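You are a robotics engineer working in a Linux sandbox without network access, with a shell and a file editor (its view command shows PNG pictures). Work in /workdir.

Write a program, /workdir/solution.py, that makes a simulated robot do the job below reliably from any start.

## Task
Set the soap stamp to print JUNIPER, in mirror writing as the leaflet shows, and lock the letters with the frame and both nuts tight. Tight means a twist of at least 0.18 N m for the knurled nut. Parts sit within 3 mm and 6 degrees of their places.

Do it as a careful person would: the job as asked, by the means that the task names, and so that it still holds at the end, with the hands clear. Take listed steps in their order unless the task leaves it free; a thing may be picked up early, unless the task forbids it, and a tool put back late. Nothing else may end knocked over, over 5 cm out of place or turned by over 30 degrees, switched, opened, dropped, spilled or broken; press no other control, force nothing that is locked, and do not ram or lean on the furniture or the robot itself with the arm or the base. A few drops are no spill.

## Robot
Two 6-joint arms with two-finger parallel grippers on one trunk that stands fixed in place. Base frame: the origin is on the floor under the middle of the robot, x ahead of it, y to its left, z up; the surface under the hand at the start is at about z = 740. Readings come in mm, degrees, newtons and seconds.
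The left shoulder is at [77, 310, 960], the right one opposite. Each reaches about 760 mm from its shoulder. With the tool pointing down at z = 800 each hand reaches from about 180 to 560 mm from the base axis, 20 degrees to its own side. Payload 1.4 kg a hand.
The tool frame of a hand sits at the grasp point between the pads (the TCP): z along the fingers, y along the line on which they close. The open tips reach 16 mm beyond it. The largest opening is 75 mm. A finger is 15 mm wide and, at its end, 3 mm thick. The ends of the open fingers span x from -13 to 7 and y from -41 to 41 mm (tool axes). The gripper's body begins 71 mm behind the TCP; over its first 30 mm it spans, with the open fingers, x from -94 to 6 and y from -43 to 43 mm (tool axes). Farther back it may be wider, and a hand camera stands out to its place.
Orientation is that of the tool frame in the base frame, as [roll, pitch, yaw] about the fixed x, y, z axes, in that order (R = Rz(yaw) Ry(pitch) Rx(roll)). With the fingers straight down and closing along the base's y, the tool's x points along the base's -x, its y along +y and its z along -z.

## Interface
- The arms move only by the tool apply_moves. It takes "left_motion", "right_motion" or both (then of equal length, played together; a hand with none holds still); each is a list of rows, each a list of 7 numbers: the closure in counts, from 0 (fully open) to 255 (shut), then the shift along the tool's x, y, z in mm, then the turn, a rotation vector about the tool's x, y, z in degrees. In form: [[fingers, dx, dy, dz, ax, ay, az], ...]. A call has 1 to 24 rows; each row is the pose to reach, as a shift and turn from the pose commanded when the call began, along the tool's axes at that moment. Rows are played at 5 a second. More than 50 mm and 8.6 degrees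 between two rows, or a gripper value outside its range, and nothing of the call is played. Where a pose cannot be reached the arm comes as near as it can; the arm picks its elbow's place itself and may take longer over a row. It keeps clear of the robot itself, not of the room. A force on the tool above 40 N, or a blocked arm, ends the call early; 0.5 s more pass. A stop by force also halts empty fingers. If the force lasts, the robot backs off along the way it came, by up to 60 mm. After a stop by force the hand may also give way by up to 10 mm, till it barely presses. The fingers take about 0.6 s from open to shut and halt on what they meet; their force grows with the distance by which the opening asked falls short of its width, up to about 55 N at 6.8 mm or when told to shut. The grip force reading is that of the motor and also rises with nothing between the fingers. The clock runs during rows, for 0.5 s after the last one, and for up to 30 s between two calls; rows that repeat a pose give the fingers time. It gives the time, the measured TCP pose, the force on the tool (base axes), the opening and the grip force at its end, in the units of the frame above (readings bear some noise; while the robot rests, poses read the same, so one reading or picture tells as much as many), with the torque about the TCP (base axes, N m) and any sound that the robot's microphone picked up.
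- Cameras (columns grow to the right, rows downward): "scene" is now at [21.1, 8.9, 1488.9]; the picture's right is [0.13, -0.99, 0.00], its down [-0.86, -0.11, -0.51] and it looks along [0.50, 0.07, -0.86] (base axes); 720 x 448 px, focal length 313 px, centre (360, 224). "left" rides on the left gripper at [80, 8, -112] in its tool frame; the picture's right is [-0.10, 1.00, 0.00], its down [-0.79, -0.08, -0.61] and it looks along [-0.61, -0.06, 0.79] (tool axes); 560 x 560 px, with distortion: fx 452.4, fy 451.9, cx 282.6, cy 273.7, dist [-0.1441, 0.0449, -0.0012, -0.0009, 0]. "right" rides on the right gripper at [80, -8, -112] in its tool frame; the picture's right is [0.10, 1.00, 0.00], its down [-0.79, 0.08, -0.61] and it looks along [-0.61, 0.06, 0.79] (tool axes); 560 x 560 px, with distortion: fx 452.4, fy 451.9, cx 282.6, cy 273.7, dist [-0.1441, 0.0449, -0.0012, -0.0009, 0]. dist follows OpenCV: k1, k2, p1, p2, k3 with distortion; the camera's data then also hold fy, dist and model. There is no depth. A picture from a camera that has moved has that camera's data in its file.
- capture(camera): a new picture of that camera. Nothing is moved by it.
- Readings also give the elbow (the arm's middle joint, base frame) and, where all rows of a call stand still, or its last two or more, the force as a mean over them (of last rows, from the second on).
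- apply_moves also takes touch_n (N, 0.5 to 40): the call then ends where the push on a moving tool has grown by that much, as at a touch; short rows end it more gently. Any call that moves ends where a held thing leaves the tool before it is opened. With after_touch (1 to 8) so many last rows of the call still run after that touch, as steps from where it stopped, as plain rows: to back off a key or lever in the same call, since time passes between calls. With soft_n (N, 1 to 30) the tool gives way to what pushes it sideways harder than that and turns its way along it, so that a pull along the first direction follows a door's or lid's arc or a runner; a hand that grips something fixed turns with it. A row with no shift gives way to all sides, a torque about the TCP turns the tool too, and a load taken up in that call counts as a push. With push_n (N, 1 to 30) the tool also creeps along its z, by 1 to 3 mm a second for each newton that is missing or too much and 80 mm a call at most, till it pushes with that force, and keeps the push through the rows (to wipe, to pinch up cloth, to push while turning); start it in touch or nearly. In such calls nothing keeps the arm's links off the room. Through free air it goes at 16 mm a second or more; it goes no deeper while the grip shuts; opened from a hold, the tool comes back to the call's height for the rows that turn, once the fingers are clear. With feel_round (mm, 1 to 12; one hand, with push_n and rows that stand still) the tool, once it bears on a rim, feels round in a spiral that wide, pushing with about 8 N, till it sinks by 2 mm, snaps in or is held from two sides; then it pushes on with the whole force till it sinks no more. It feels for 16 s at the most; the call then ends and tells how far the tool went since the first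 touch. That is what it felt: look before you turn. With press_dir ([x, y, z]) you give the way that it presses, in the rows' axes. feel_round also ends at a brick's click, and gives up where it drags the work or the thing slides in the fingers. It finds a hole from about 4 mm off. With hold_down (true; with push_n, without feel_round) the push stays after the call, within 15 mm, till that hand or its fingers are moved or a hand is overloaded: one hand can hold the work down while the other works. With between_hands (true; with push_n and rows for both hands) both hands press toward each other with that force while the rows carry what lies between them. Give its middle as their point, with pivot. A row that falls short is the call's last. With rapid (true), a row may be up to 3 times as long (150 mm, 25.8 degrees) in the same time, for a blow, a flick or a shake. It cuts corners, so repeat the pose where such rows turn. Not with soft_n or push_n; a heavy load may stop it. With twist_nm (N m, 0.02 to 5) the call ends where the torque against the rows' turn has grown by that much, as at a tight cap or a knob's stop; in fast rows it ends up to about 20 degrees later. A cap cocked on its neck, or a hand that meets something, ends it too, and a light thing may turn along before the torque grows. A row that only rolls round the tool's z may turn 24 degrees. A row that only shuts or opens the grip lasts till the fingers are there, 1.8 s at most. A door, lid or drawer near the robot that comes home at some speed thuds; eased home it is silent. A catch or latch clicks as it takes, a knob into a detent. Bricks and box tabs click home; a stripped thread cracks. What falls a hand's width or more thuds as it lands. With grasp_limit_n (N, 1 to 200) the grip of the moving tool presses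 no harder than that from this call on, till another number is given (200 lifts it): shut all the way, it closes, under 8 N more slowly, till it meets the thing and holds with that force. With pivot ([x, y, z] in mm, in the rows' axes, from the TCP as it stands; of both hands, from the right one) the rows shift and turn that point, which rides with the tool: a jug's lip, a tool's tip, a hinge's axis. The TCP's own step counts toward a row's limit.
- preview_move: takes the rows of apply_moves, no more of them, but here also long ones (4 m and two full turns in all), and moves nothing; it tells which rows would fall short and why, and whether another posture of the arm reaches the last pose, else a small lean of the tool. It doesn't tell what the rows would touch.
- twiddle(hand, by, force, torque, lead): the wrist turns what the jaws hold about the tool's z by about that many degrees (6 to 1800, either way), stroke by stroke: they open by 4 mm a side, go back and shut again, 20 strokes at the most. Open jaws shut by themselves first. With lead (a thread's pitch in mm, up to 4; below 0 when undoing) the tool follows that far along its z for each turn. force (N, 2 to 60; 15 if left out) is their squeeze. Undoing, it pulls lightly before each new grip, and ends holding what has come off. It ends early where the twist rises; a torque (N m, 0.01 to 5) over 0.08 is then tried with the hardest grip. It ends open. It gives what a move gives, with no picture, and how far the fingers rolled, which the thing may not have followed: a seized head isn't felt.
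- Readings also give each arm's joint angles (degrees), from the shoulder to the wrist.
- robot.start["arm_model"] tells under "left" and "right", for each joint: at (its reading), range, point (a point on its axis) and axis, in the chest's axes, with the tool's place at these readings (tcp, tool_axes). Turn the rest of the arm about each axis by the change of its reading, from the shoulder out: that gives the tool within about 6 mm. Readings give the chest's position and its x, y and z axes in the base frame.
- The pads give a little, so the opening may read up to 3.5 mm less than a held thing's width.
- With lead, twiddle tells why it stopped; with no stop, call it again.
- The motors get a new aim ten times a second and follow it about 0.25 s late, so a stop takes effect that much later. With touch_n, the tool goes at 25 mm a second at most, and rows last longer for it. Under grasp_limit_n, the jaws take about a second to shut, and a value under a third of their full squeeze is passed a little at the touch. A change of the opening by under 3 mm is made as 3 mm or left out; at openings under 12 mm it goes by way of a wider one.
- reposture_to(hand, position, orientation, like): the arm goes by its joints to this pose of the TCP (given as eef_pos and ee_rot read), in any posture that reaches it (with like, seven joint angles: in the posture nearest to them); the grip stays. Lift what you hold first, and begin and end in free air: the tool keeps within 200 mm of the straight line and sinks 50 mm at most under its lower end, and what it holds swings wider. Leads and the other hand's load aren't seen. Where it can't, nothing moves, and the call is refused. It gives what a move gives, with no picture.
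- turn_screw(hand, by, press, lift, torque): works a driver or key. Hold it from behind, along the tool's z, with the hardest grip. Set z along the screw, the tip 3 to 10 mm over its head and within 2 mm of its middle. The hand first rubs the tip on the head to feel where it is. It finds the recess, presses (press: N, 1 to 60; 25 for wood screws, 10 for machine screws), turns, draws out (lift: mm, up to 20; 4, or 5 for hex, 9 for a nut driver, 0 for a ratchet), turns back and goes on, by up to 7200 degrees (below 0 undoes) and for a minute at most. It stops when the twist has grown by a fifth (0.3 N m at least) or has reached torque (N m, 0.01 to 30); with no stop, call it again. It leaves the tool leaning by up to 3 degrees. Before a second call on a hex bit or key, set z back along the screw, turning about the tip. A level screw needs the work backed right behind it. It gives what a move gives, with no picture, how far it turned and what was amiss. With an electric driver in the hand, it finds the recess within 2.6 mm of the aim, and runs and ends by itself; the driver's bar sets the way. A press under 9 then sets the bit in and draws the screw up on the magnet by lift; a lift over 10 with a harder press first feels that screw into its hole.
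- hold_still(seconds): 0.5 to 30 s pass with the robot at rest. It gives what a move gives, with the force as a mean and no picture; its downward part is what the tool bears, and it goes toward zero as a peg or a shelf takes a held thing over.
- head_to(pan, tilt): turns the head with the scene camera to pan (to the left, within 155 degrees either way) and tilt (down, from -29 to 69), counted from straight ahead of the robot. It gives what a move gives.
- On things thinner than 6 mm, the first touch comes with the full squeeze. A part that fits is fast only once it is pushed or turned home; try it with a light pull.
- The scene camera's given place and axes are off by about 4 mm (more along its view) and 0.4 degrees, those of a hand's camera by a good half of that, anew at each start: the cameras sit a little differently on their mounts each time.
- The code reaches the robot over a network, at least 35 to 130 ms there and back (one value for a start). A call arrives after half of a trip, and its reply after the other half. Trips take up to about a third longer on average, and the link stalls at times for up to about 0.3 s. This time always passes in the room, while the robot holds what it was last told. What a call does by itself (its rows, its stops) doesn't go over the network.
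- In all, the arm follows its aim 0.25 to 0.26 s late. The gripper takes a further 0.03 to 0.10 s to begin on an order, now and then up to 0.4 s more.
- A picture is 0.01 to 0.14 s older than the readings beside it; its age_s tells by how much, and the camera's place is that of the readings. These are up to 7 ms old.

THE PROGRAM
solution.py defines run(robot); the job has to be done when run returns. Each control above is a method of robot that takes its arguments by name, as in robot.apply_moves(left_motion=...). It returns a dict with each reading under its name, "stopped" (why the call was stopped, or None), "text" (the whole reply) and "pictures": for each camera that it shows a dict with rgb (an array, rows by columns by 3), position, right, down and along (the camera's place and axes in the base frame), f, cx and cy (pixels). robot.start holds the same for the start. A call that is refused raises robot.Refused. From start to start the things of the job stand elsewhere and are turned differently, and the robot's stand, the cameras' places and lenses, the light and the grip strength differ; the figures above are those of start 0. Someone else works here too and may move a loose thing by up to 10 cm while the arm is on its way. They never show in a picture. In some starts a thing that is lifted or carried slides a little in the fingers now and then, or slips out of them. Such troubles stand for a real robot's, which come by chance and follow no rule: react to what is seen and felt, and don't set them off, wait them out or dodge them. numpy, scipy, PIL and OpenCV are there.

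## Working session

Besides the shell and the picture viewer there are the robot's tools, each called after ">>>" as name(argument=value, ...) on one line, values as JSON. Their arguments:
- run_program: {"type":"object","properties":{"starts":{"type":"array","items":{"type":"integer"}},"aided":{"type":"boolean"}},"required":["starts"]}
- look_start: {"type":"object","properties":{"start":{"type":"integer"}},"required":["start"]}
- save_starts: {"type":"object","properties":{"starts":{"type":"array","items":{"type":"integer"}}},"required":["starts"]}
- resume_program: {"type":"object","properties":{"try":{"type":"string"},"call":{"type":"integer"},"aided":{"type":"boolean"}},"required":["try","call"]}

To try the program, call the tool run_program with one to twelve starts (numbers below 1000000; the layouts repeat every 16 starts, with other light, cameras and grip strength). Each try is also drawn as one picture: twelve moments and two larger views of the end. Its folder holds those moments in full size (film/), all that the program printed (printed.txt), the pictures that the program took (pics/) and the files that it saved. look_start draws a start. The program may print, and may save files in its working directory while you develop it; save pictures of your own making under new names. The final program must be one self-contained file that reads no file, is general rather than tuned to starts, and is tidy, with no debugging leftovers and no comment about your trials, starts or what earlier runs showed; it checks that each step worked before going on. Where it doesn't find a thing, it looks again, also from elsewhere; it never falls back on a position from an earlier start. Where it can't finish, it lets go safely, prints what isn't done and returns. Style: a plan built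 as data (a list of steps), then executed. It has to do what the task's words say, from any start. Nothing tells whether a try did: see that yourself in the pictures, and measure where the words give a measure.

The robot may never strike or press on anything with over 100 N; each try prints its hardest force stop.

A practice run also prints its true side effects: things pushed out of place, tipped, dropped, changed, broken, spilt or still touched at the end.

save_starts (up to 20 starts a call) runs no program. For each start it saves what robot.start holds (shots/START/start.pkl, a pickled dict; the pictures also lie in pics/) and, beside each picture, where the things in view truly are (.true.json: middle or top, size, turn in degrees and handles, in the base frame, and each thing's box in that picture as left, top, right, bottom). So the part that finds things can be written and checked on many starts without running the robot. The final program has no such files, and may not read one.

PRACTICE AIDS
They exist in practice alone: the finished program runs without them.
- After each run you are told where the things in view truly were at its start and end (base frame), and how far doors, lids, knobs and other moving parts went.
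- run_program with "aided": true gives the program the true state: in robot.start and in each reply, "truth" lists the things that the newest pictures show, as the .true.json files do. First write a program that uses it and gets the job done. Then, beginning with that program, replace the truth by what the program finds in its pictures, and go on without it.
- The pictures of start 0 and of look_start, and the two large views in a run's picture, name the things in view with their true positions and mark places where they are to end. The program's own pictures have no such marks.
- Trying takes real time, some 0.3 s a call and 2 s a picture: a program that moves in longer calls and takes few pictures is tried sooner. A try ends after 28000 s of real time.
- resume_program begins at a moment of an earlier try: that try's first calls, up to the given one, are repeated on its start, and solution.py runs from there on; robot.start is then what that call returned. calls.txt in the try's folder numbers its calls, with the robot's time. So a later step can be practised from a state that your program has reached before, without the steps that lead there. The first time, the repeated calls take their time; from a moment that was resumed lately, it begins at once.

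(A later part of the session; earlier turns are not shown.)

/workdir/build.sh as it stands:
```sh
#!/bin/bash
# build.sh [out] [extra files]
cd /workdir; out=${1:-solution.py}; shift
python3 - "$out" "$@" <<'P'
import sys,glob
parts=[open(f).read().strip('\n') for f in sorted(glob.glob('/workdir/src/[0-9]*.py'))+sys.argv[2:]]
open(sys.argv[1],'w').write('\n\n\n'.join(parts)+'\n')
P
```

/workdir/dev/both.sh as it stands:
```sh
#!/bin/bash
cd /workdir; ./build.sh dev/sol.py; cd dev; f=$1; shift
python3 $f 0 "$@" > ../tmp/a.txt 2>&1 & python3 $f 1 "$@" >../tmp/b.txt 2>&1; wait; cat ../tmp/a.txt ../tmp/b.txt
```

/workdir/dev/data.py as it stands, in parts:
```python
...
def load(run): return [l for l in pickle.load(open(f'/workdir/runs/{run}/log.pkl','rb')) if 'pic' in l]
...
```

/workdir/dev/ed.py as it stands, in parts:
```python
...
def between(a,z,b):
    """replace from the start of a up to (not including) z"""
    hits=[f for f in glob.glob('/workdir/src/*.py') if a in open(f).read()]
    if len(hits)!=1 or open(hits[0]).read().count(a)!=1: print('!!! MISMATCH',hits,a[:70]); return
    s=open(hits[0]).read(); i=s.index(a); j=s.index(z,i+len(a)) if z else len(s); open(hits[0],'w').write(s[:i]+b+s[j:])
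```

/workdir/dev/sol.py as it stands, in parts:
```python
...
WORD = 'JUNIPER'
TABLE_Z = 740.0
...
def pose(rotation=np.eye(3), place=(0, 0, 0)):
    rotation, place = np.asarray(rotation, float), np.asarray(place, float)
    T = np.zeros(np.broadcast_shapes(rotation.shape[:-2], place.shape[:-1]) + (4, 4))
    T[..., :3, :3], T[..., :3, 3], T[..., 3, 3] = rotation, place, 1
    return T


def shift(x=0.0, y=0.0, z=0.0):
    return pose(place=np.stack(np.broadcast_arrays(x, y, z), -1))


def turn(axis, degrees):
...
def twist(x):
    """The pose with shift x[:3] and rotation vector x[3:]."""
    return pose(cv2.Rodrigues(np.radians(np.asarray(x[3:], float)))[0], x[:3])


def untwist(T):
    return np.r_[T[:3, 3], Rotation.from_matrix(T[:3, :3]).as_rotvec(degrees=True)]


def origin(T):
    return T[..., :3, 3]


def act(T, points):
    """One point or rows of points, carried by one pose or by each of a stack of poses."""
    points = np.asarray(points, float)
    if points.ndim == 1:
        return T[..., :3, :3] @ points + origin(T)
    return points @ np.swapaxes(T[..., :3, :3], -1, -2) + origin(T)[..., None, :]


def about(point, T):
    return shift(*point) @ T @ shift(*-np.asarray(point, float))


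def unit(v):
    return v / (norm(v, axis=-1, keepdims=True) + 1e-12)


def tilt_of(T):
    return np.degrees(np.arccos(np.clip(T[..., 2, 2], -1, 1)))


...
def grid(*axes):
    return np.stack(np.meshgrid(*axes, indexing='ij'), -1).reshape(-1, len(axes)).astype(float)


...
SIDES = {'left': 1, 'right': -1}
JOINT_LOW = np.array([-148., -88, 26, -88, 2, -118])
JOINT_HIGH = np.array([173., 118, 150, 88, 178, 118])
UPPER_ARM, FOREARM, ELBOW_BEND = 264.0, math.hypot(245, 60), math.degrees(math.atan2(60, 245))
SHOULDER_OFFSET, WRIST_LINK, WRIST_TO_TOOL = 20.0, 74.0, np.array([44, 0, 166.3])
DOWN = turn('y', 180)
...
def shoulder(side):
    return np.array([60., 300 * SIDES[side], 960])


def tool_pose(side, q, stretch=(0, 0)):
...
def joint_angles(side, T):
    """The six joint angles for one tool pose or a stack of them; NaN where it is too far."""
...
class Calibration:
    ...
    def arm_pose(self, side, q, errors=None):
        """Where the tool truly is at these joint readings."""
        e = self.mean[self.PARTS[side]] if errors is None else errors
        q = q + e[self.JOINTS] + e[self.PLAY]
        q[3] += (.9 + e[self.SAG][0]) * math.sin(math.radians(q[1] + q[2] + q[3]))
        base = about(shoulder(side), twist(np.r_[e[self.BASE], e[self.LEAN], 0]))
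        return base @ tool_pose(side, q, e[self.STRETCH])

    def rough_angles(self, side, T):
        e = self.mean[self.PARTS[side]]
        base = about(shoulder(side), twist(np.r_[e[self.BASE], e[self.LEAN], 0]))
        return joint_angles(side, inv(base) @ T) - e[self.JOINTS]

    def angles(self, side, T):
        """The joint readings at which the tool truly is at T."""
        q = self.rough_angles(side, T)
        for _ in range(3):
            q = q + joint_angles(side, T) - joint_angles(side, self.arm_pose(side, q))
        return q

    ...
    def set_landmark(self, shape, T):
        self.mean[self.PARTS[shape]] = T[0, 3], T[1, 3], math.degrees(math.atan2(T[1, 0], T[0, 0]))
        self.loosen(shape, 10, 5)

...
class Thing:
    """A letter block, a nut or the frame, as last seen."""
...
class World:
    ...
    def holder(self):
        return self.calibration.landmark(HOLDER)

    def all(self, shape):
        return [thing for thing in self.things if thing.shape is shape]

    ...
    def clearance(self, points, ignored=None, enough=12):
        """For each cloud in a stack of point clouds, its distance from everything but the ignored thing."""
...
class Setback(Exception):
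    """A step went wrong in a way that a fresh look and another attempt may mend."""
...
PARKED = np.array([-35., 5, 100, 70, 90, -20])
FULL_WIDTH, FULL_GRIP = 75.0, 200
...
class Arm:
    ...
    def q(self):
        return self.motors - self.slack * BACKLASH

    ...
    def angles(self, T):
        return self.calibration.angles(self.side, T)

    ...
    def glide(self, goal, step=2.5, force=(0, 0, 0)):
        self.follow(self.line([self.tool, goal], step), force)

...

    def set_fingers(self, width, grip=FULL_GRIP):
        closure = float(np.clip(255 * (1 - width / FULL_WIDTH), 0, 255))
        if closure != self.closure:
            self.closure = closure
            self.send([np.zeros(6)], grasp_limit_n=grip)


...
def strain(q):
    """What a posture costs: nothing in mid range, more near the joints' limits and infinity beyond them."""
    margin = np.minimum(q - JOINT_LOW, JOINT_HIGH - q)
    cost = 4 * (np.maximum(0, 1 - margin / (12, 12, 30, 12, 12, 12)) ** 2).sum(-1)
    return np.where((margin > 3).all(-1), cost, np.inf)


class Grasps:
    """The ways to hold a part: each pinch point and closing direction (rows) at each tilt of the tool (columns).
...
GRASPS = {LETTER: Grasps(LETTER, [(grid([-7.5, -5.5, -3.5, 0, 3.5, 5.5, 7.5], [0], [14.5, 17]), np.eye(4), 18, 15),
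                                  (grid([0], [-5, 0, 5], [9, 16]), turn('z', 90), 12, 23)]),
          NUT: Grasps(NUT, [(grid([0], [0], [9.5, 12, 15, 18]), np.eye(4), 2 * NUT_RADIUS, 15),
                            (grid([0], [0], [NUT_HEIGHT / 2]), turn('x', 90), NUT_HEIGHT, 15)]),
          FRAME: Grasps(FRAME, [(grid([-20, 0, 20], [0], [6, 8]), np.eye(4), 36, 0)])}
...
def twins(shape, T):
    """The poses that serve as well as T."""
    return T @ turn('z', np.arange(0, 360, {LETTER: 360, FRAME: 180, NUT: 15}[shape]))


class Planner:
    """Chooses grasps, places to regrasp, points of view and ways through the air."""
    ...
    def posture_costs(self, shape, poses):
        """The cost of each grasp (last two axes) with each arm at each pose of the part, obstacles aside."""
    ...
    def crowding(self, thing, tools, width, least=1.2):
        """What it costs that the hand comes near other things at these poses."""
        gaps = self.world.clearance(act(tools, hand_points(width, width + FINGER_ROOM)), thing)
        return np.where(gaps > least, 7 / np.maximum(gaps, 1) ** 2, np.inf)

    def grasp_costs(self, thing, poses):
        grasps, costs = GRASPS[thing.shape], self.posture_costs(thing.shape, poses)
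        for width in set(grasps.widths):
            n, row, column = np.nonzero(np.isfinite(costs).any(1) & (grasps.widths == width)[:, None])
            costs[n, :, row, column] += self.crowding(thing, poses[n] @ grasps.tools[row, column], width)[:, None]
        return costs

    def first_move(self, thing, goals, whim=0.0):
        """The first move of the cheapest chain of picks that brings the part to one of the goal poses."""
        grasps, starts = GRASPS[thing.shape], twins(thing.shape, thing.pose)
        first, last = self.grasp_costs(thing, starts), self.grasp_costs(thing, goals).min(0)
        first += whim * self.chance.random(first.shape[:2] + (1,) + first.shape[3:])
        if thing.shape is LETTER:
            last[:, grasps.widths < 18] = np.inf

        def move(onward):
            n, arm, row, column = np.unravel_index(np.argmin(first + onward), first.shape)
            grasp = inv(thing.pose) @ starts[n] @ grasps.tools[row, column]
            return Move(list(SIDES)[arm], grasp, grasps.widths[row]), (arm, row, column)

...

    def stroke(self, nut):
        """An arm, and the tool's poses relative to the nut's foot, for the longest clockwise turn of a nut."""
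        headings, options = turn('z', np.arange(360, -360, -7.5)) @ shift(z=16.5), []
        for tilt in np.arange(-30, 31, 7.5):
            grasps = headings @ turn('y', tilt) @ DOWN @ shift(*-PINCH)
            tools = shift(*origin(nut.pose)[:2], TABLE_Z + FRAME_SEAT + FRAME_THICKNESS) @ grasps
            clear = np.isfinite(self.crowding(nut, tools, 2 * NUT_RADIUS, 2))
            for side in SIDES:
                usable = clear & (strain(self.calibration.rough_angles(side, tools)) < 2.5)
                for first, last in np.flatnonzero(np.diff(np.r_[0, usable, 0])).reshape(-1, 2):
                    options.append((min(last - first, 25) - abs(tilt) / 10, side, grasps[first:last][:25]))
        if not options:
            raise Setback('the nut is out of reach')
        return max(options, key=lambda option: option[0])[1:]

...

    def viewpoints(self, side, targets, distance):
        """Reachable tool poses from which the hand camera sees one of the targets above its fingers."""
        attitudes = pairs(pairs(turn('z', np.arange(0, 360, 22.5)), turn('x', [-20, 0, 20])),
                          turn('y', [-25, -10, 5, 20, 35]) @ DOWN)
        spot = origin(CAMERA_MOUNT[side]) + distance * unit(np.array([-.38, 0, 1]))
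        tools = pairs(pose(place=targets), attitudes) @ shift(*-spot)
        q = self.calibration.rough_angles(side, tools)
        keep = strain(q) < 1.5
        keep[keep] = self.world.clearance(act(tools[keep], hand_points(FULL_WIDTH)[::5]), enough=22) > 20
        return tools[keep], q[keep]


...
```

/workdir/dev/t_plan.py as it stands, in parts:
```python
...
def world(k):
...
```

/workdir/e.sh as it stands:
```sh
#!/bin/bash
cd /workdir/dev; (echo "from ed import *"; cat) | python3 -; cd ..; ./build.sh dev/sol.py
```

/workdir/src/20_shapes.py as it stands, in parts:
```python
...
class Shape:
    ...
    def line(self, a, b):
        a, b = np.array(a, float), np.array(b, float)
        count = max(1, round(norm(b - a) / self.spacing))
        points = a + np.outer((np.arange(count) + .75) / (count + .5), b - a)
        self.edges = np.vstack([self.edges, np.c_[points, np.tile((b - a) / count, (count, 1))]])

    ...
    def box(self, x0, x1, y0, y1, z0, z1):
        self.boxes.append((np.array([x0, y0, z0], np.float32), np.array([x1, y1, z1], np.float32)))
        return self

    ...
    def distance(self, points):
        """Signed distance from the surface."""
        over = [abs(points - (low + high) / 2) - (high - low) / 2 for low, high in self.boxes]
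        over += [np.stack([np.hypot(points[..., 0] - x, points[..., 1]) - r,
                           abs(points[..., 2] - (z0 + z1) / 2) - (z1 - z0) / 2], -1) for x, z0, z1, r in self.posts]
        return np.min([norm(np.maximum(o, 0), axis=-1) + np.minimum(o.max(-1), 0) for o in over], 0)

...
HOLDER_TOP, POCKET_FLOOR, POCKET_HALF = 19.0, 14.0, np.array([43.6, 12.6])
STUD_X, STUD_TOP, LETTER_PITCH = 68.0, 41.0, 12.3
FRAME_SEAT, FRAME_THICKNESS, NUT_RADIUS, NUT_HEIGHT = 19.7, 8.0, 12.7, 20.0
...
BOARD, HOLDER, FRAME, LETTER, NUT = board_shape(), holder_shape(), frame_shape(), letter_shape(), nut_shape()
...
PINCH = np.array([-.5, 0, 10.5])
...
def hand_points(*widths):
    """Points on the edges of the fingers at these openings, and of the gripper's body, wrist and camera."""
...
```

```bash
cd /workdir && ./e.sh <<'E'
rep("box(-200, 175, -470, 470, 700, 875)","box(-200, 175, -470, 470, 700, 870)")
between("GRASPS = {LETTER:","          NUT: Grasps","""GRASPS = {LETTER: Grasps(LETTER, [(grid([-7.5, -5.5, -3.5, 0, 3.5, 5.5, 7.5], [0], [14.5, 17]), np.eye(4), 18, 15),
                                  (grid([-7.5, -3.5, 3.5, 7.5], [0], [20]), np.eye(4), 18, 15),
                                  (grid([-7, -3.5, 3.5, 7], [0], [4.5]), np.eye(4), 24, 15),
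                                  (grid([0], [-5, 0, 5], [9, 16]), turn('z', 90), 12, 23)]),
""")
rep("area < 36","area < 24")
rep("last[:, grasps.widths < 18] = np.inf","last[:, grasps.widths != 18] = np.inf")
E
cd dev; cat > t_p.py <<'E'
from t_plan import *
w,N=world(12); p=Planner(w); th=N['P']; G=GRASPS[LETTER]; T0=th.pose; rng=np.random.default_rng(0)
for i in range(10):
    th.pose=about(th.centre,twist(rng.normal(size=6)*(1,1,.4,0,0,2)))@T0
    C=p.grasp_costs(th,th.pose[None])[0]; 
    print([('%.1f'%C[a,r,c],int(a),act(G.tools[r,c],PINCH).round(1).tolist(),round(tilt_of(th.pose@G.tools[r,c]))) for a,r,c in np.argwhere(np.isfinite(C))])
E
python3 t_p.py
```

```text
[('3.0', 0, [-7.5, -0.0, 20.0], 172), ('7.3', 0, [-7.0, -0.0, 4.5], 172)]
[('3.8', 0, [-7.5, -0.0, 20.0], 172)]
[('2.8', 0, [-7.5, -0.0, 20.0], 172)]
[('3.1', 0, [-7.5, -0.0, 20.0], 172)]
[('3.4', 0, [-7.5, -0.0, 20.0], 172)]
[('2.9', 0, [-7.5, -0.0, 20.0], 172)]
[('2.8', 0, [-7.5, -0.0, 20.0], 172), ('7.0', 0, [-7.0, -0.0, 4.5], 172), ('8.7', 1, [-7.0, -0.0, 4.5], 172)]
[('3.1', 0, [-7.5, -0.0, 20.0], 172), ('8.3', 0, [-7.0, -0.0, 4.5], 172), ('9.6', 1, [-7.0, -0.0, 4.5], 172)]
[('3.7', 0, [-7.5, -0.0, 20.0], 172), ('8.1', 0, [-7.0, -0.0, 4.5], 172)]
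[('2.9', 0, [-7.5, -0.0, 20.0], 172), ('7.9', 0, [-7.0, -0.0, 4.5], 172)]
```

```bash
cd /workdir && ./e.sh <<'E'
rep("""                                  (grid([-7, -3.5, 3.5, 7], [0], [4.5]), np.eye(4), 24, 15),
""","")
rep("last[:, grasps.widths != 18] = np.inf","last[:, grasps.widths < 18] = np.inf")
# planner: put aside, holder
rep('''        """The first move of the cheapest chain of picks that brings the part to one of the goal poses."""
        grasps, starts = GRASPS[thing.shape], twins(thing.shape, thing.pose)
        first, last = self.grasp_costs(thing, starts), self.grasp_costs(thing, goals).min(0)
''','''        """The first move of the cheapest chain of picks that brings the part to one of the goal poses."""
        grasps, starts = GRASPS[thing.shape], twins(thing.shape, thing.pose)
        first, last = self.grasp_costs(thing, starts), self.grasp_costs(thing, goals).min(0)
''')
rep('''    def stroke(self, nut):''','''    def nearer_holder(self):
        """The holder's pose, as little as can be toward the robot, in which the whole row is within easy reach."""
        world, grasps, options = self.world, GRASPS[LETTER], []
        pads = act(grasps.tools, grid([-5.5, 6], [0], [16]))
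        tidy = (pads[..., 0].max(-1) < 4) & (grasps.tools[..., 0, 0] > .5) & (grasps.widths == 18)[:, None]
        for a, b in grid(*[[0, 12, 24, 36]] * 2) * -np.sign(world.holder[0, 1]):
            T = world.holder @ shift(y=(a + b) / 2) @ turn('z', math.degrees((b - a) / 2 / STUD_X))
            rim = act(T, HOLDER.edges[:, :3])
            gap = min(shape.distance(act(inv(at), rim)).min() for shape, at in
                      [(BOARD, world.board)] + [(thing.shape, thing.pose) for thing in world.things])
            costs = self.posture_costs(LETTER, T @ shift([-37, 37], 0, POCKET_FLOOR))
            if gap > 5 or a == b == 0:
                options.append((min(20, costs[..., tidy].min((1, 2)).max()) + abs(a + b) / 40 + (a + b != 0), T))
        return min(options, key=lambda option: option[0])[1]

    def stroke(self, nut):''')
E
cd dev; cat > t_p.py <<'E'
from t_plan import *
for k in range(16):
    w,N=world(k); p=Planner(w); T=p.nearer_holder(); grasps=GRASPS[LETTER]
    pads = act(grasps.tools, grid([-5.5, 6], [0], [16]))
    tidy = (pads[..., 0].max(-1) < 4) & (grasps.tools[..., 0, 0] > .5) & (grasps.widths == 18)[:, None]
    f=lambda T:p.posture_costs(LETTER, T @ shift([-37, 37], 0, POCKET_FLOOR))[...,tidy].min((1,2))
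    print(k,untwist(w.holder)[[0,1,5]],untwist(inv(w.holder)@T)[[1,5]],f(w.holder),f(T))
E
python3 t_p.py
```

```text
0 [528.  40. -90.] [0. 0.] [0.4 0.4] [0.4 0.4]
1 [581.  46. -90.] [0. 0.] [1.5 2.1] [1.5 2.1]
2 [521.  76. -88.] [ 0. -0.] [0.3 0.5] [0.3 0.5]
3 [574. 161. -93.] [ 0. -0.] [1.5 1.4] [1.5 1.4]
4 [530. 213. -96.] [ 0. -0.] [0.2 0.2] [0.2 0.2]
5 [417.  81.  90.] [0. 0.] [0.2 0.2] [0.2 0.2]
6 [528. 140. -90.] [0. 0.] [0.2 0.3] [0.2 0.3]
7 [526. -41. -91.] [0. 0.] [0.4 0.2] [0.4 0.2]
8 [463.  41. -88.] [ 0. -0.] [0.3 0.2] [0.3 0.2]
9 [635.  62. -88.] [-0. -0.] [inf inf] [inf inf]
10 [430. -47.  86.] [ 0. -0.] [0.2 0.2] [0.2 0.2]
11 [476. 212. -89.] [0. 0.] [0.2 0.2] [0.2 0.2]
12 [424.  14.  85.] [0. 0.] [0.2 0.2] [0.2 0.2]
13 [579. 119. -95.] [-6.   5.1] [inf 3.7] [0.8 0.9]
14 [513.  27. -88.] [ 0. -0.] [0.5 0.3] [0.5 0.3]
15 [466. 220. -91.] [0. 0.] [0.2 0.2] [0.2 0.2]
```

```bash
cd /workdir/dev; cat > t_p.py <<'E'
from t_plan import *
for k in (9,13,1,3):
    w,N=world(k); p=Planner(w); grasps=GRASPS[LETTER]; world=w
    pads = act(grasps.tools, grid([-5.5, 6], [0], [16]))
    tidy = (pads[..., 0].max(-1) < 4) & (grasps.tools[..., 0, 0] > .5) & (grasps.widths == 18)[:, None]
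    f=lambda T:p.posture_costs(LETTER, T @ shift([-37, 37], 0, POCKET_FLOOR))[...,tidy].min((1,2))
    out=[]
    for a, b in grid(*[[0, 12, 24, 36,48]] * 2) * -np.sign(world.holder[0, 1]):
            T = world.holder @ shift(y=(a + b) / 2) @ turn('z', math.degrees((b - a) / 2 / STUD_X))
            rim = act(T, HOLDER.edges[:, :3])
            gap = min(shape.distance(act(inv(at), rim)).min() for shape, at in [(BOARD, world.board)] + [(thing.shape, thing.pose) for thing in world.things])
            if np.isfinite(f(T)).all() and (k==9 or a+b>-40): out.append('%d,%d g%d %s'%(a,b,gap,f(T)))
    print(k,' | '.join(out))
E
python3 t_p.py
```

```text
9 -36,-36 g3 [2.6 4. ] | -48,-48 g-2 [1.3 2.1]Traceback (most recent call last):
  File "/workdir/dev/t_p.py", line 3, in <module>
    w,N=world(k); p=Planner(w); grasps=GRASPS[LETTER]; world=w
        ~~~~~^^^
TypeError: 'World' object is not callable
```

```bash
cd /workdir/dev; cat > t_p.py <<'E'
from t_plan import *
w,N=world(9); p=Planner(w)
def reach(side,T):
    wrist = act(T, -WRIST_TO_TOOL) - shoulder(side)
    heading = np.arctan2(wrist[..., 1], wrist[..., 0])
    M = turn('z', -np.degrees(heading)) @ T @ DOWN
    pitch = np.arctan2(M[..., 0, 2], M[..., 2, 2])
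    out = np.hypot(wrist[..., 0], wrist[..., 1]) - SHOULDER_OFFSET + WRIST_LINK * np.sin(pitch)
    up = wrist[..., 2] + WRIST_LINK * np.cos(pitch)
    return np.hypot(out,up)
print(UPPER_ARM+FOREARM)
for a,b,x in [(0,0,0),(-36,0,0),(-36,-12,0),(0,-36,0),(-36,-36,0),(-30,-30,-30),(-40,-20,-25)]:
    T = w.holder @ shift(x=x,y=(a + b) / 2) @ turn('z', math.degrees((b - a) / 2 / STUD_X))
    for side in SIDES:
        print(a,b,x,side,*[reach(side,T@shift(e,0,31)@turn('x',roll)@turn('y',np.arange(-45,46,15))@turn('z',180)@DOWN@shift(*-PINCH)).round() for e,roll in [(34,0),(-40,0),(34,6)]])
E
python3 t_p.py
```

```text
516.2399651125888
0 0 0 left [546. 558. 577. 602. 631. 666. 702.] [542. 547. 558. 576. 599. 627. 660.] [530. 538. 554. 578. 608. 645. 686.]
0 0 0 right [768. 734. 700. 667. 636. 607. 582.] [818. 783. 745. 708. 671. 637. 605.] [757. 718. 681. 645. 612. 583. 560.]
-36 0 0 left [483. 509. 543. 583. 628. 675. 721.] [456. 476. 504. 539. 579. 622. 665.] [469. 491. 523. 563. 609. 658. 708.]
-36 0 0 right [717. 691. 669. 650. 634. 623. 616.] [756. 727. 699. 674. 652. 633. 618.] [702. 672. 646. 624. 608. 597. 592.]
-36 -12 0 left [491. 513. 543. 578. 619. 662. 706.] [472. 487. 510. 540. 575. 613. 654.] [476. 495. 522. 557. 599. 645. 692.]
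-36 -12 0 right [726. 697. 670. 645. 624. 606. 593.] [769. 738. 706. 676. 648. 623. 602.] [713. 679. 648. 621. 598. 581. 569.]
0 -36 0 left [579. 576. 579. 588. 602. 622. 647.] [595. 584. 580. 580. 587. 599. 617.] [562. 555. 555. 562. 576. 598. 627.]
0 -36 0 right [783. 744. 700. 654. 607. 562. 521.] [844. 804. 758. 709. 659. 611. 565.] [775. 732. 685. 636. 588. 543. 504.]
-36 -36 0 left [510. 523. 543. 569. 600. 636. 674.] [506. 511. 523. 542. 566. 596. 630.] [494. 503. 520. 545. 578. 616. 658.]
-36 -36 0 right [741. 706. 671. 637. 604. 574. 547.] [793. 757. 718. 679. 641. 605. 572.] [730. 691. 652. 615. 580. 550. 526.]
-30 -30 -30 left [513. 523. 540. 563. 591. 624. 660.] [513. 515. 524. 539. 560. 587. 618.] [496. 502. 516. 538. 568. 603. 643.]
-30 -30 -30 right [766. 731. 694. 658. 623. 591. 562.] [819. 782. 743. 702. 662. 624. 589.] [756. 716. 676. 637. 600. 568. 541.]
-40 -20 -25 left [487. 505. 531. 563. 600. 641. 683.] [474. 485. 504. 529. 560. 595. 633.] [471. 486. 509. 541. 579. 622. 668.]
-40 -20 -25 right [743. 712. 682. 654. 628. 606. 588.] [790. 756. 723. 689. 657. 628. 603.] [731. 695. 661. 631. 603. 581. 565.]
```

```bash
cd /workdir/dev; cat > t_p.py <<'E'
from t_plan import *
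w,N=world(9); p=Planner(w); grasps=GRASPS[LETTER]
pads = act(grasps.tools, grid([-5.5, 6], [0], [16]))
tidy = (pads[..., 0].max(-1) < 4) & (grasps.tools[..., 0, 0] > .5) & (grasps.widths == 18)[:, None]
for a,b,x in [(-36,0,0),(-36,-12,0),(-36,-36,0)]:
    T = w.holder @ shift(x=x,y=(a + b) / 2) @ turn('z', math.degrees((b - a) / 2 / STUD_X))
    print(a,b,untwist(T),p.posture_costs(LETTER, T @ shift([-37, 37], 0, POCKET_FLOOR))[...,tidy].min((1,2)))
    for roll in (0,6): print(joint_angles('left',T@shift(34,0,31)@turn('x',roll)@turn('y',[-45,-37,-30])@turn('z',180)@DOWN@shift(*-PINCH)))
E
python3 t_p.py; python3 -c "
import pickle;s=pickle.load(open('../shots/0/start.pkl','rb'));print([j['range'] for j in s['arm_model']['left']['joints']] if 'joints' in s['arm_model']['left'] else s['arm_model']['left'])"
```

```text
-36 0 [617.   61.4 740.    0.    0.  -72.8] [inf inf]
[[ 13.2  73.1  55.3  24.7  52.4 129.7]
 [ 14.5  74.7  46.3  37.4  59.2 127.7]
 [ 15.9  79.   33.3  50.2  65.2 126.9]]
[[ 13.7  69.9  62.9  15.9  55.3 128.4]
 [ 15.2  69.9  57.1  26.8  62.4 127. ]
 [ 16.7  71.4  49.5  36.8  68.6 126.5]]
-36 -12 [611.   61.2 740.    0.    0.  -77.9] [2.1 inf]
[[ 12.8  75.5  49.8  31.8  50.1 123.3]
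 [ 14.2  77.2  40.9  43.4  57.4 121.8]
 [ 15.6  82.3  26.4  56.3  63.7 121.3]]
[[ 13.3  71.5  59.   21.7  52.6 122.5]
 [ 14.8  71.2  53.9  31.3  60.1 121.3]
 [ 16.3  72.4  47.1  40.2  66.6 121. ]]
-36 -36 [599.   60.7 740.    0.    0.  -88. ] [2.6 4. ]
[[ 12.4  84.   31.3  50.7  46.8 110. ]
 [ 13.9   nan   nan   nan  54.6 109.6]
 [ 15.4   nan   nan   nan  61.5 109.9]]
[[ 12.7  76.4  47.7  36.3  48.3 109.7]
 [ 14.2  75.4  44.5  42.7  56.3 109.5]
 [ 15.8  75.8  39.8  48.9  63.4 109.9]]
{'at': [-31.33, 5.7, 0.0, 103.17, 71.41, 90.25, -31.11], 'range': [[-148.0, 173.0], [-88.0, 118.0], [0.0, 0.0], [2.0, 175.0], [-88.0, 88.0], [2.0, 178.0], [-118.0, 118.0]], 'point': [[60.0, 300.0, -40.9], [77.1, 310.4, 0.0], [77.1, 310.4, 0.0], [99.5, 324.0, 262.7], [314.1, 454.6, 240.2], [347.5, 475.0, 166.0], [313.6, 454.5, 130.9]], 'axis': [[0.0, 0.0, -1.0], [-0.5199, 0.8542, 0.0], [0.0, 0.0, 0.0], [-0.5199, 0.8542, 0.0], [-0.5199, 0.8542, 0.0], [0.8542, 0.5199, -0.0049], [0.0064, -0.0012, 1.0]], 'slides': [False, False, False, False, False, False, False], 'tcp': [268.7, 454.5, 0.2], 'tool_axes': [[-1.0, -0.0038, 0.0064], [-0.0038, 1.0, 0.0012], [-0.0064, 0.0012, -1.0]]}
```

```bash
cd /workdir/dev; cat > t_p.py <<'E'
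from t_plan import *
for k in [[9],[13,1]][int(sys.argv[1])]:
  w,N=world(k); p=Planner(w); G=GRASPS[LETTER]; H=w.holder; res=[]; base=list(w.things); t0=time.time()
  for y,yaw in grid([0,-8,-16,-24,-32,-38,-44],[-8,-4,-2,0,2,4,8,12,16,20,24]):
    T=H@shift(y=y)@turn('z',yaw); gap=BOARD.distance(act(inv(w.board)@T,HOLDER.edges[:,:3])).min()
    if gap<-1.9: continue
    w.calibration.set_landmark(HOLDER,T); c=[]; s=''
    for x in (25,-35):
        w.things=[Thing(LETTER,T@shift(x+12.5,0,14))]; C=p.grasp_costs(N['J'],T@shift([x],0,14)); c.append(C.min()); _,a,r,cc=np.unravel_index(C.argmin(),C.shape); s+=' %s%d/%d'%('lr'[a],(cc*7.5+180)%360-180,r%2)
    w.things=[]; c.append(p.grasp_costs(N['rame'],twins(FRAME,T@shift(z=21))).min())
    res.append((max(c),y,yaw,round(gap),np.array(c),s))
  print(k,time.time()-t0)
  for r in sorted(res,key=lambda r:r[0])[:7 if k==9 else 4]: print(*r[1:])
E
./both.sh t_p.py
```

```text
9 1.5175909996032715
-38.0 2.0 -2 [3.6 2.  2.1]  l37/1 l37/1
-8.0 24.0 0 [2.1 1.2 3.8]  l-45/0 l-37/0
0.0 24.0 8 [3.3 1.3 4. ]  l-45/0 l-45/0
-8.0 20.0 4 [3.  1.3 4. ]  l-45/0 l-45/0
-16.0 16.0 1 [2.9 1.3 4. ]  l-45/0 l-45/0
-24.0 12.0 -2 [2.8 1.3 4. ]  l-45/0 l-45/0
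-32.0 4.0 1 [4.3 1.8 2. ]  l37/1 l37/1
13 8.467803716659546
-32.0 4.0 3 [1.  0.8 0.9]  l7/1 l0/1
-32.0 2.0 0 [1.1 0.9 0.9]  l7/1 l0/1
-24.0 8.0 8 [1.1 0.8 0.9]  l15/1 l0/1
-32.0 8.0 0 [1.1 0.8 0.9]  l15/1 l0/1
1 6.287041902542114
-38.0 0.0 0 [1.2 1.1 1.1]  l-37/0 l7/1
-32.0 2.0 3 [1.3 1.1 1.2]  l-37/0 l-30/0
-24.0 2.0 11 [1.3 1.2 1.2]  l-45/0 l15/1
-32.0 0.0 6 [1.3 1.1 1.1]  l-45/0 l15/1
```

```bash
cd /workdir && ./e.sh <<'E'
between("    def nearer_holder(self):","    def viewpoints(",'''    def nearer_holder(self):
        """The holder's pose, as little as can be toward the robot, in which the whole row is within easy reach."""
        world, grasps, options = self.world, GRASPS[LETTER], []
        beside_row = ((act(grasps.tools, (6, 0, 16))[..., 0] < 4) & (grasps.tools[..., 0, 0] > .5)
                      & (grasps.widths == 18)[:, None])
        for way, yaw in grid(np.linspace(0, 45, 6), [0, -3, 3]):
            T = shift(-way) @ world.holder @ turn('z', yaw)
            rim = act(T, HOLDER.edges[:, :3])
            if not options or all(thing.shape.distance(act(inv(thing.pose), rim)).min() > 5 for thing in world.things):
                costs = self.posture_costs(LETTER, T @ shift([-37, 37], 0, POCKET_FLOOR))[..., beside_row]
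                options.append((min(20, costs.min((1, 2)).max()) + way / 50 + bool(options), T))
        return min(options, key=lambda option: option[0])[1]

    def costs_around(self, point, width, thing=None):
        """Tool poses that pinch something round at this point, by tilt and clockwise heading, and their cost by arm."""
        tools = (shift(*point) @ turn('z', np.arange(360, -360, -Grasps.STEP))
                 @ turn('y', np.arange(-5, 6) * Grasps.STEP)[:, None] @ DOWN @ shift(*-PINCH))
        costs = self.crowding(thing, tools, width, 2) + 1 + tools[..., 2, 2]
        return tools, {side: costs + strain(self.calibration.rough_angles(side, tools)) for side in SIDES}

    def stud_grasp(self, point):
        """An arm and the tool's pose to take a stud at this point."""
        tools, costs = self.costs_around(point, 12)
        side = min(SIDES, key=lambda side: costs[side].min())
        if np.isinf(costs[side].min()):
            raise Setback('the holder is out of reach')
        return side, tools.reshape(-1, 4, 4)[costs[side].argmin()]

    def stroke(self, nut):
        """An arm, and the tool's poses relative to the nut's foot, for the longest clockwise turn of a nut."""
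        seat = np.r_[origin(nut.pose)[:2], TABLE_Z + FRAME_SEAT + FRAME_THICKNESS]
        tools, costs = self.costs_around(seat + (0, 0, 16.5), 2 * NUT_RADIUS, nut)
        options = []
        for side in SIDES:
            for grasps, usable in zip(shift(*-seat) @ tools, costs[side] < 4):
                for first, last in np.flatnonzero(np.diff(np.r_[0, usable, 0])).reshape(-1, 2):
                    first += max(0, last - first - 25) // 2
                    options.append((min(last - first, 25) + tilt_of(grasps[0]) / 10, side, grasps[first:last][:25]))
        if not options:
            raise Setback('the nut is out of reach')
        return max(options, key=lambda option: option[0])[1:]

    def way(self, arm, goal):
        """Joint angles of a low but clear way to the goal angles, if need be by way of a posture high up."""
        with contextlib.suppress(Setback):
            return self.direct_way(arm, arm.q, goal)
        high = np.r_[(arm.q[0] + goal[0]) / 2, PARKED[1:5], (arm.q[5] + goal[5]) / 2]
        return self.direct_way(arm, arm.q, high) + self.direct_way(arm, high, goal)

    def direct_way(self, arm, start, goal):
        points, load = hand_points(round(arm.width)), arm.load
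        if load:
            points = np.vstack([points, act(arm.held, load.shape.edges[:, :3])])
        ends = [self.calibration.arm_pose(arm.side, q) for q in (start, goal)]
        for level in TABLE_Z + np.array([65, 80, 100, 130, 170, 220]):
            raised = [shift(z=max(0, level - T[2, 3])) @ T for T in ends]
            a, b = (arm.angles(T) for T in raised)
            if np.isnan([a, b]).any():
                continue
            count = 3 + int(max(norm(origin(raised[0] - raised[1])) / 10, abs(a - b).max() / 2.3))
            swung = np.array([tool_pose(arm.side, q) for q in np.linspace(a, b, count)])
            detour = np.linspace(origin(swung[0]), origin(swung[-1]), count) - origin(swung)
            for straightened in [(1, 1, 1), (0, 0, 1), (0, 0, 0)]:
                path = joint_angles(arm.side, pose(place=detour * straightened) @ swung)
                if ((path > np.minimum(JOINT_LOW, start) - 1) & (path < np.maximum(JOINT_HIGH, start) + 1)).all():
                    tools = np.array([self.calibration.arm_pose(arm.side, q) for q in path])
                    gaps = self.world.clearance(act(tools, points), load)
                    if gaps.min() > (9 if level < TABLE_Z + 100 else min(9, gaps[0] - 1, gaps[-1] - 1)):
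                        return (arm.line([ends[0], raised[0]], 12) + list(path[::-3][::-1])
                                + arm.line([raised[1], ends[1]], 10))
        raise Setback('there is no clear way')

''')
rep('''    def set_fingers(self, width, grip=FULL_GRIP):''','''    def shove(self, goal, forces):
        """Glides to a pose against friction, with each of these forces in turn till it gets there."""
        way = unit(origin(goal - self.tool) * (1, 1, 0))
        for force in forces:
            self.glide(goal, 1.5, force * way)
            if origin(goal - self.tool) @ way < 1:
                break

    def set_fingers(self, width, grip=FULL_GRIP):''')
E
cd dev; cat > t_p.py <<'E'
from t_plan import *
for k in range(int(sys.argv[1]),16,2):
    w,N=world(k); p=Planner(w); T=p.nearer_holder(); out=[]; d=untwist(inv(w.holder)@T)[[1,5]]; t0=time.time()
    if norm(d)>1:
        for e in(-1,1): s,G=p.stud_grasp(act(w.holder,(e*68,0,32))); out.append(f'stud {s} {tilt_of(G):.0f}')
    w.calibration.set_landmark(HOLDER,T); N['rame'].pose=T@shift(z=19)
    for i,c in enumerate(WORD): N[c].pose=T@shift(37-12*i,0,14)
    for e in (0,1): N[f'nut{e}'].pose=T@shift(68*(2*e-1),0,30)
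    for e in (0,1):
        s,G=p.stroke(N[f'nut{e}']); out.append(f'{s} {len(G)} {tilt_of(G[0]):.0f}')
    print(k,d,out,round(time.time()-t0,1))
E
./both.sh t_p.py
```

```text
0 [0. 0.] ['left 25 172', 'right 21 150'] 1.5
2 [ 0. -0.] ['left 25 172', 'left 20 150'] 1.4
4 [ 0. -0.] ['left 25 180', 'left 25 172'] 1.3
6 [0. 0.] ['left 25 180', 'left 25 165'] 1.3
8 [ 0. -0.] ['left 25 180', 'right 25 172'] 1.2
10 [ 0. -0.] ['right 25 180', 'left 25 180'] 1.1
12 [0. 0.] ['right 25 180', 'left 25 180'] 1.1
14 [ 0. -0.] ['left 25 172', 'right 25 165'] 1.1
1 [0. 0.] ['left 20 142', 'right 15 142'] 1.7
3 [ 0. -0.] ['left 25 165', 'left 19 150'] 1.3
5 [0. 0.] ['left 25 180', 'left 25 180'] 1.2
7 [0. 0.] ['left 21 150', 'right 25 172'] 1.1
9 [-45.  -0.] ['stud left 142', 'stud right 142', 'left 20 142', 'right 13 142'] 2.4
11 [0. 0.] ['left 25 180', 'left 25 180'] 1.1
13 [-35.9   3. ] ['stud left 165', 'stud left 150', 'left 25 172', 'left 21 142'] 2.3
15 [0. 0.] ['left 25 180', 'left 25 180'] 1.1
```

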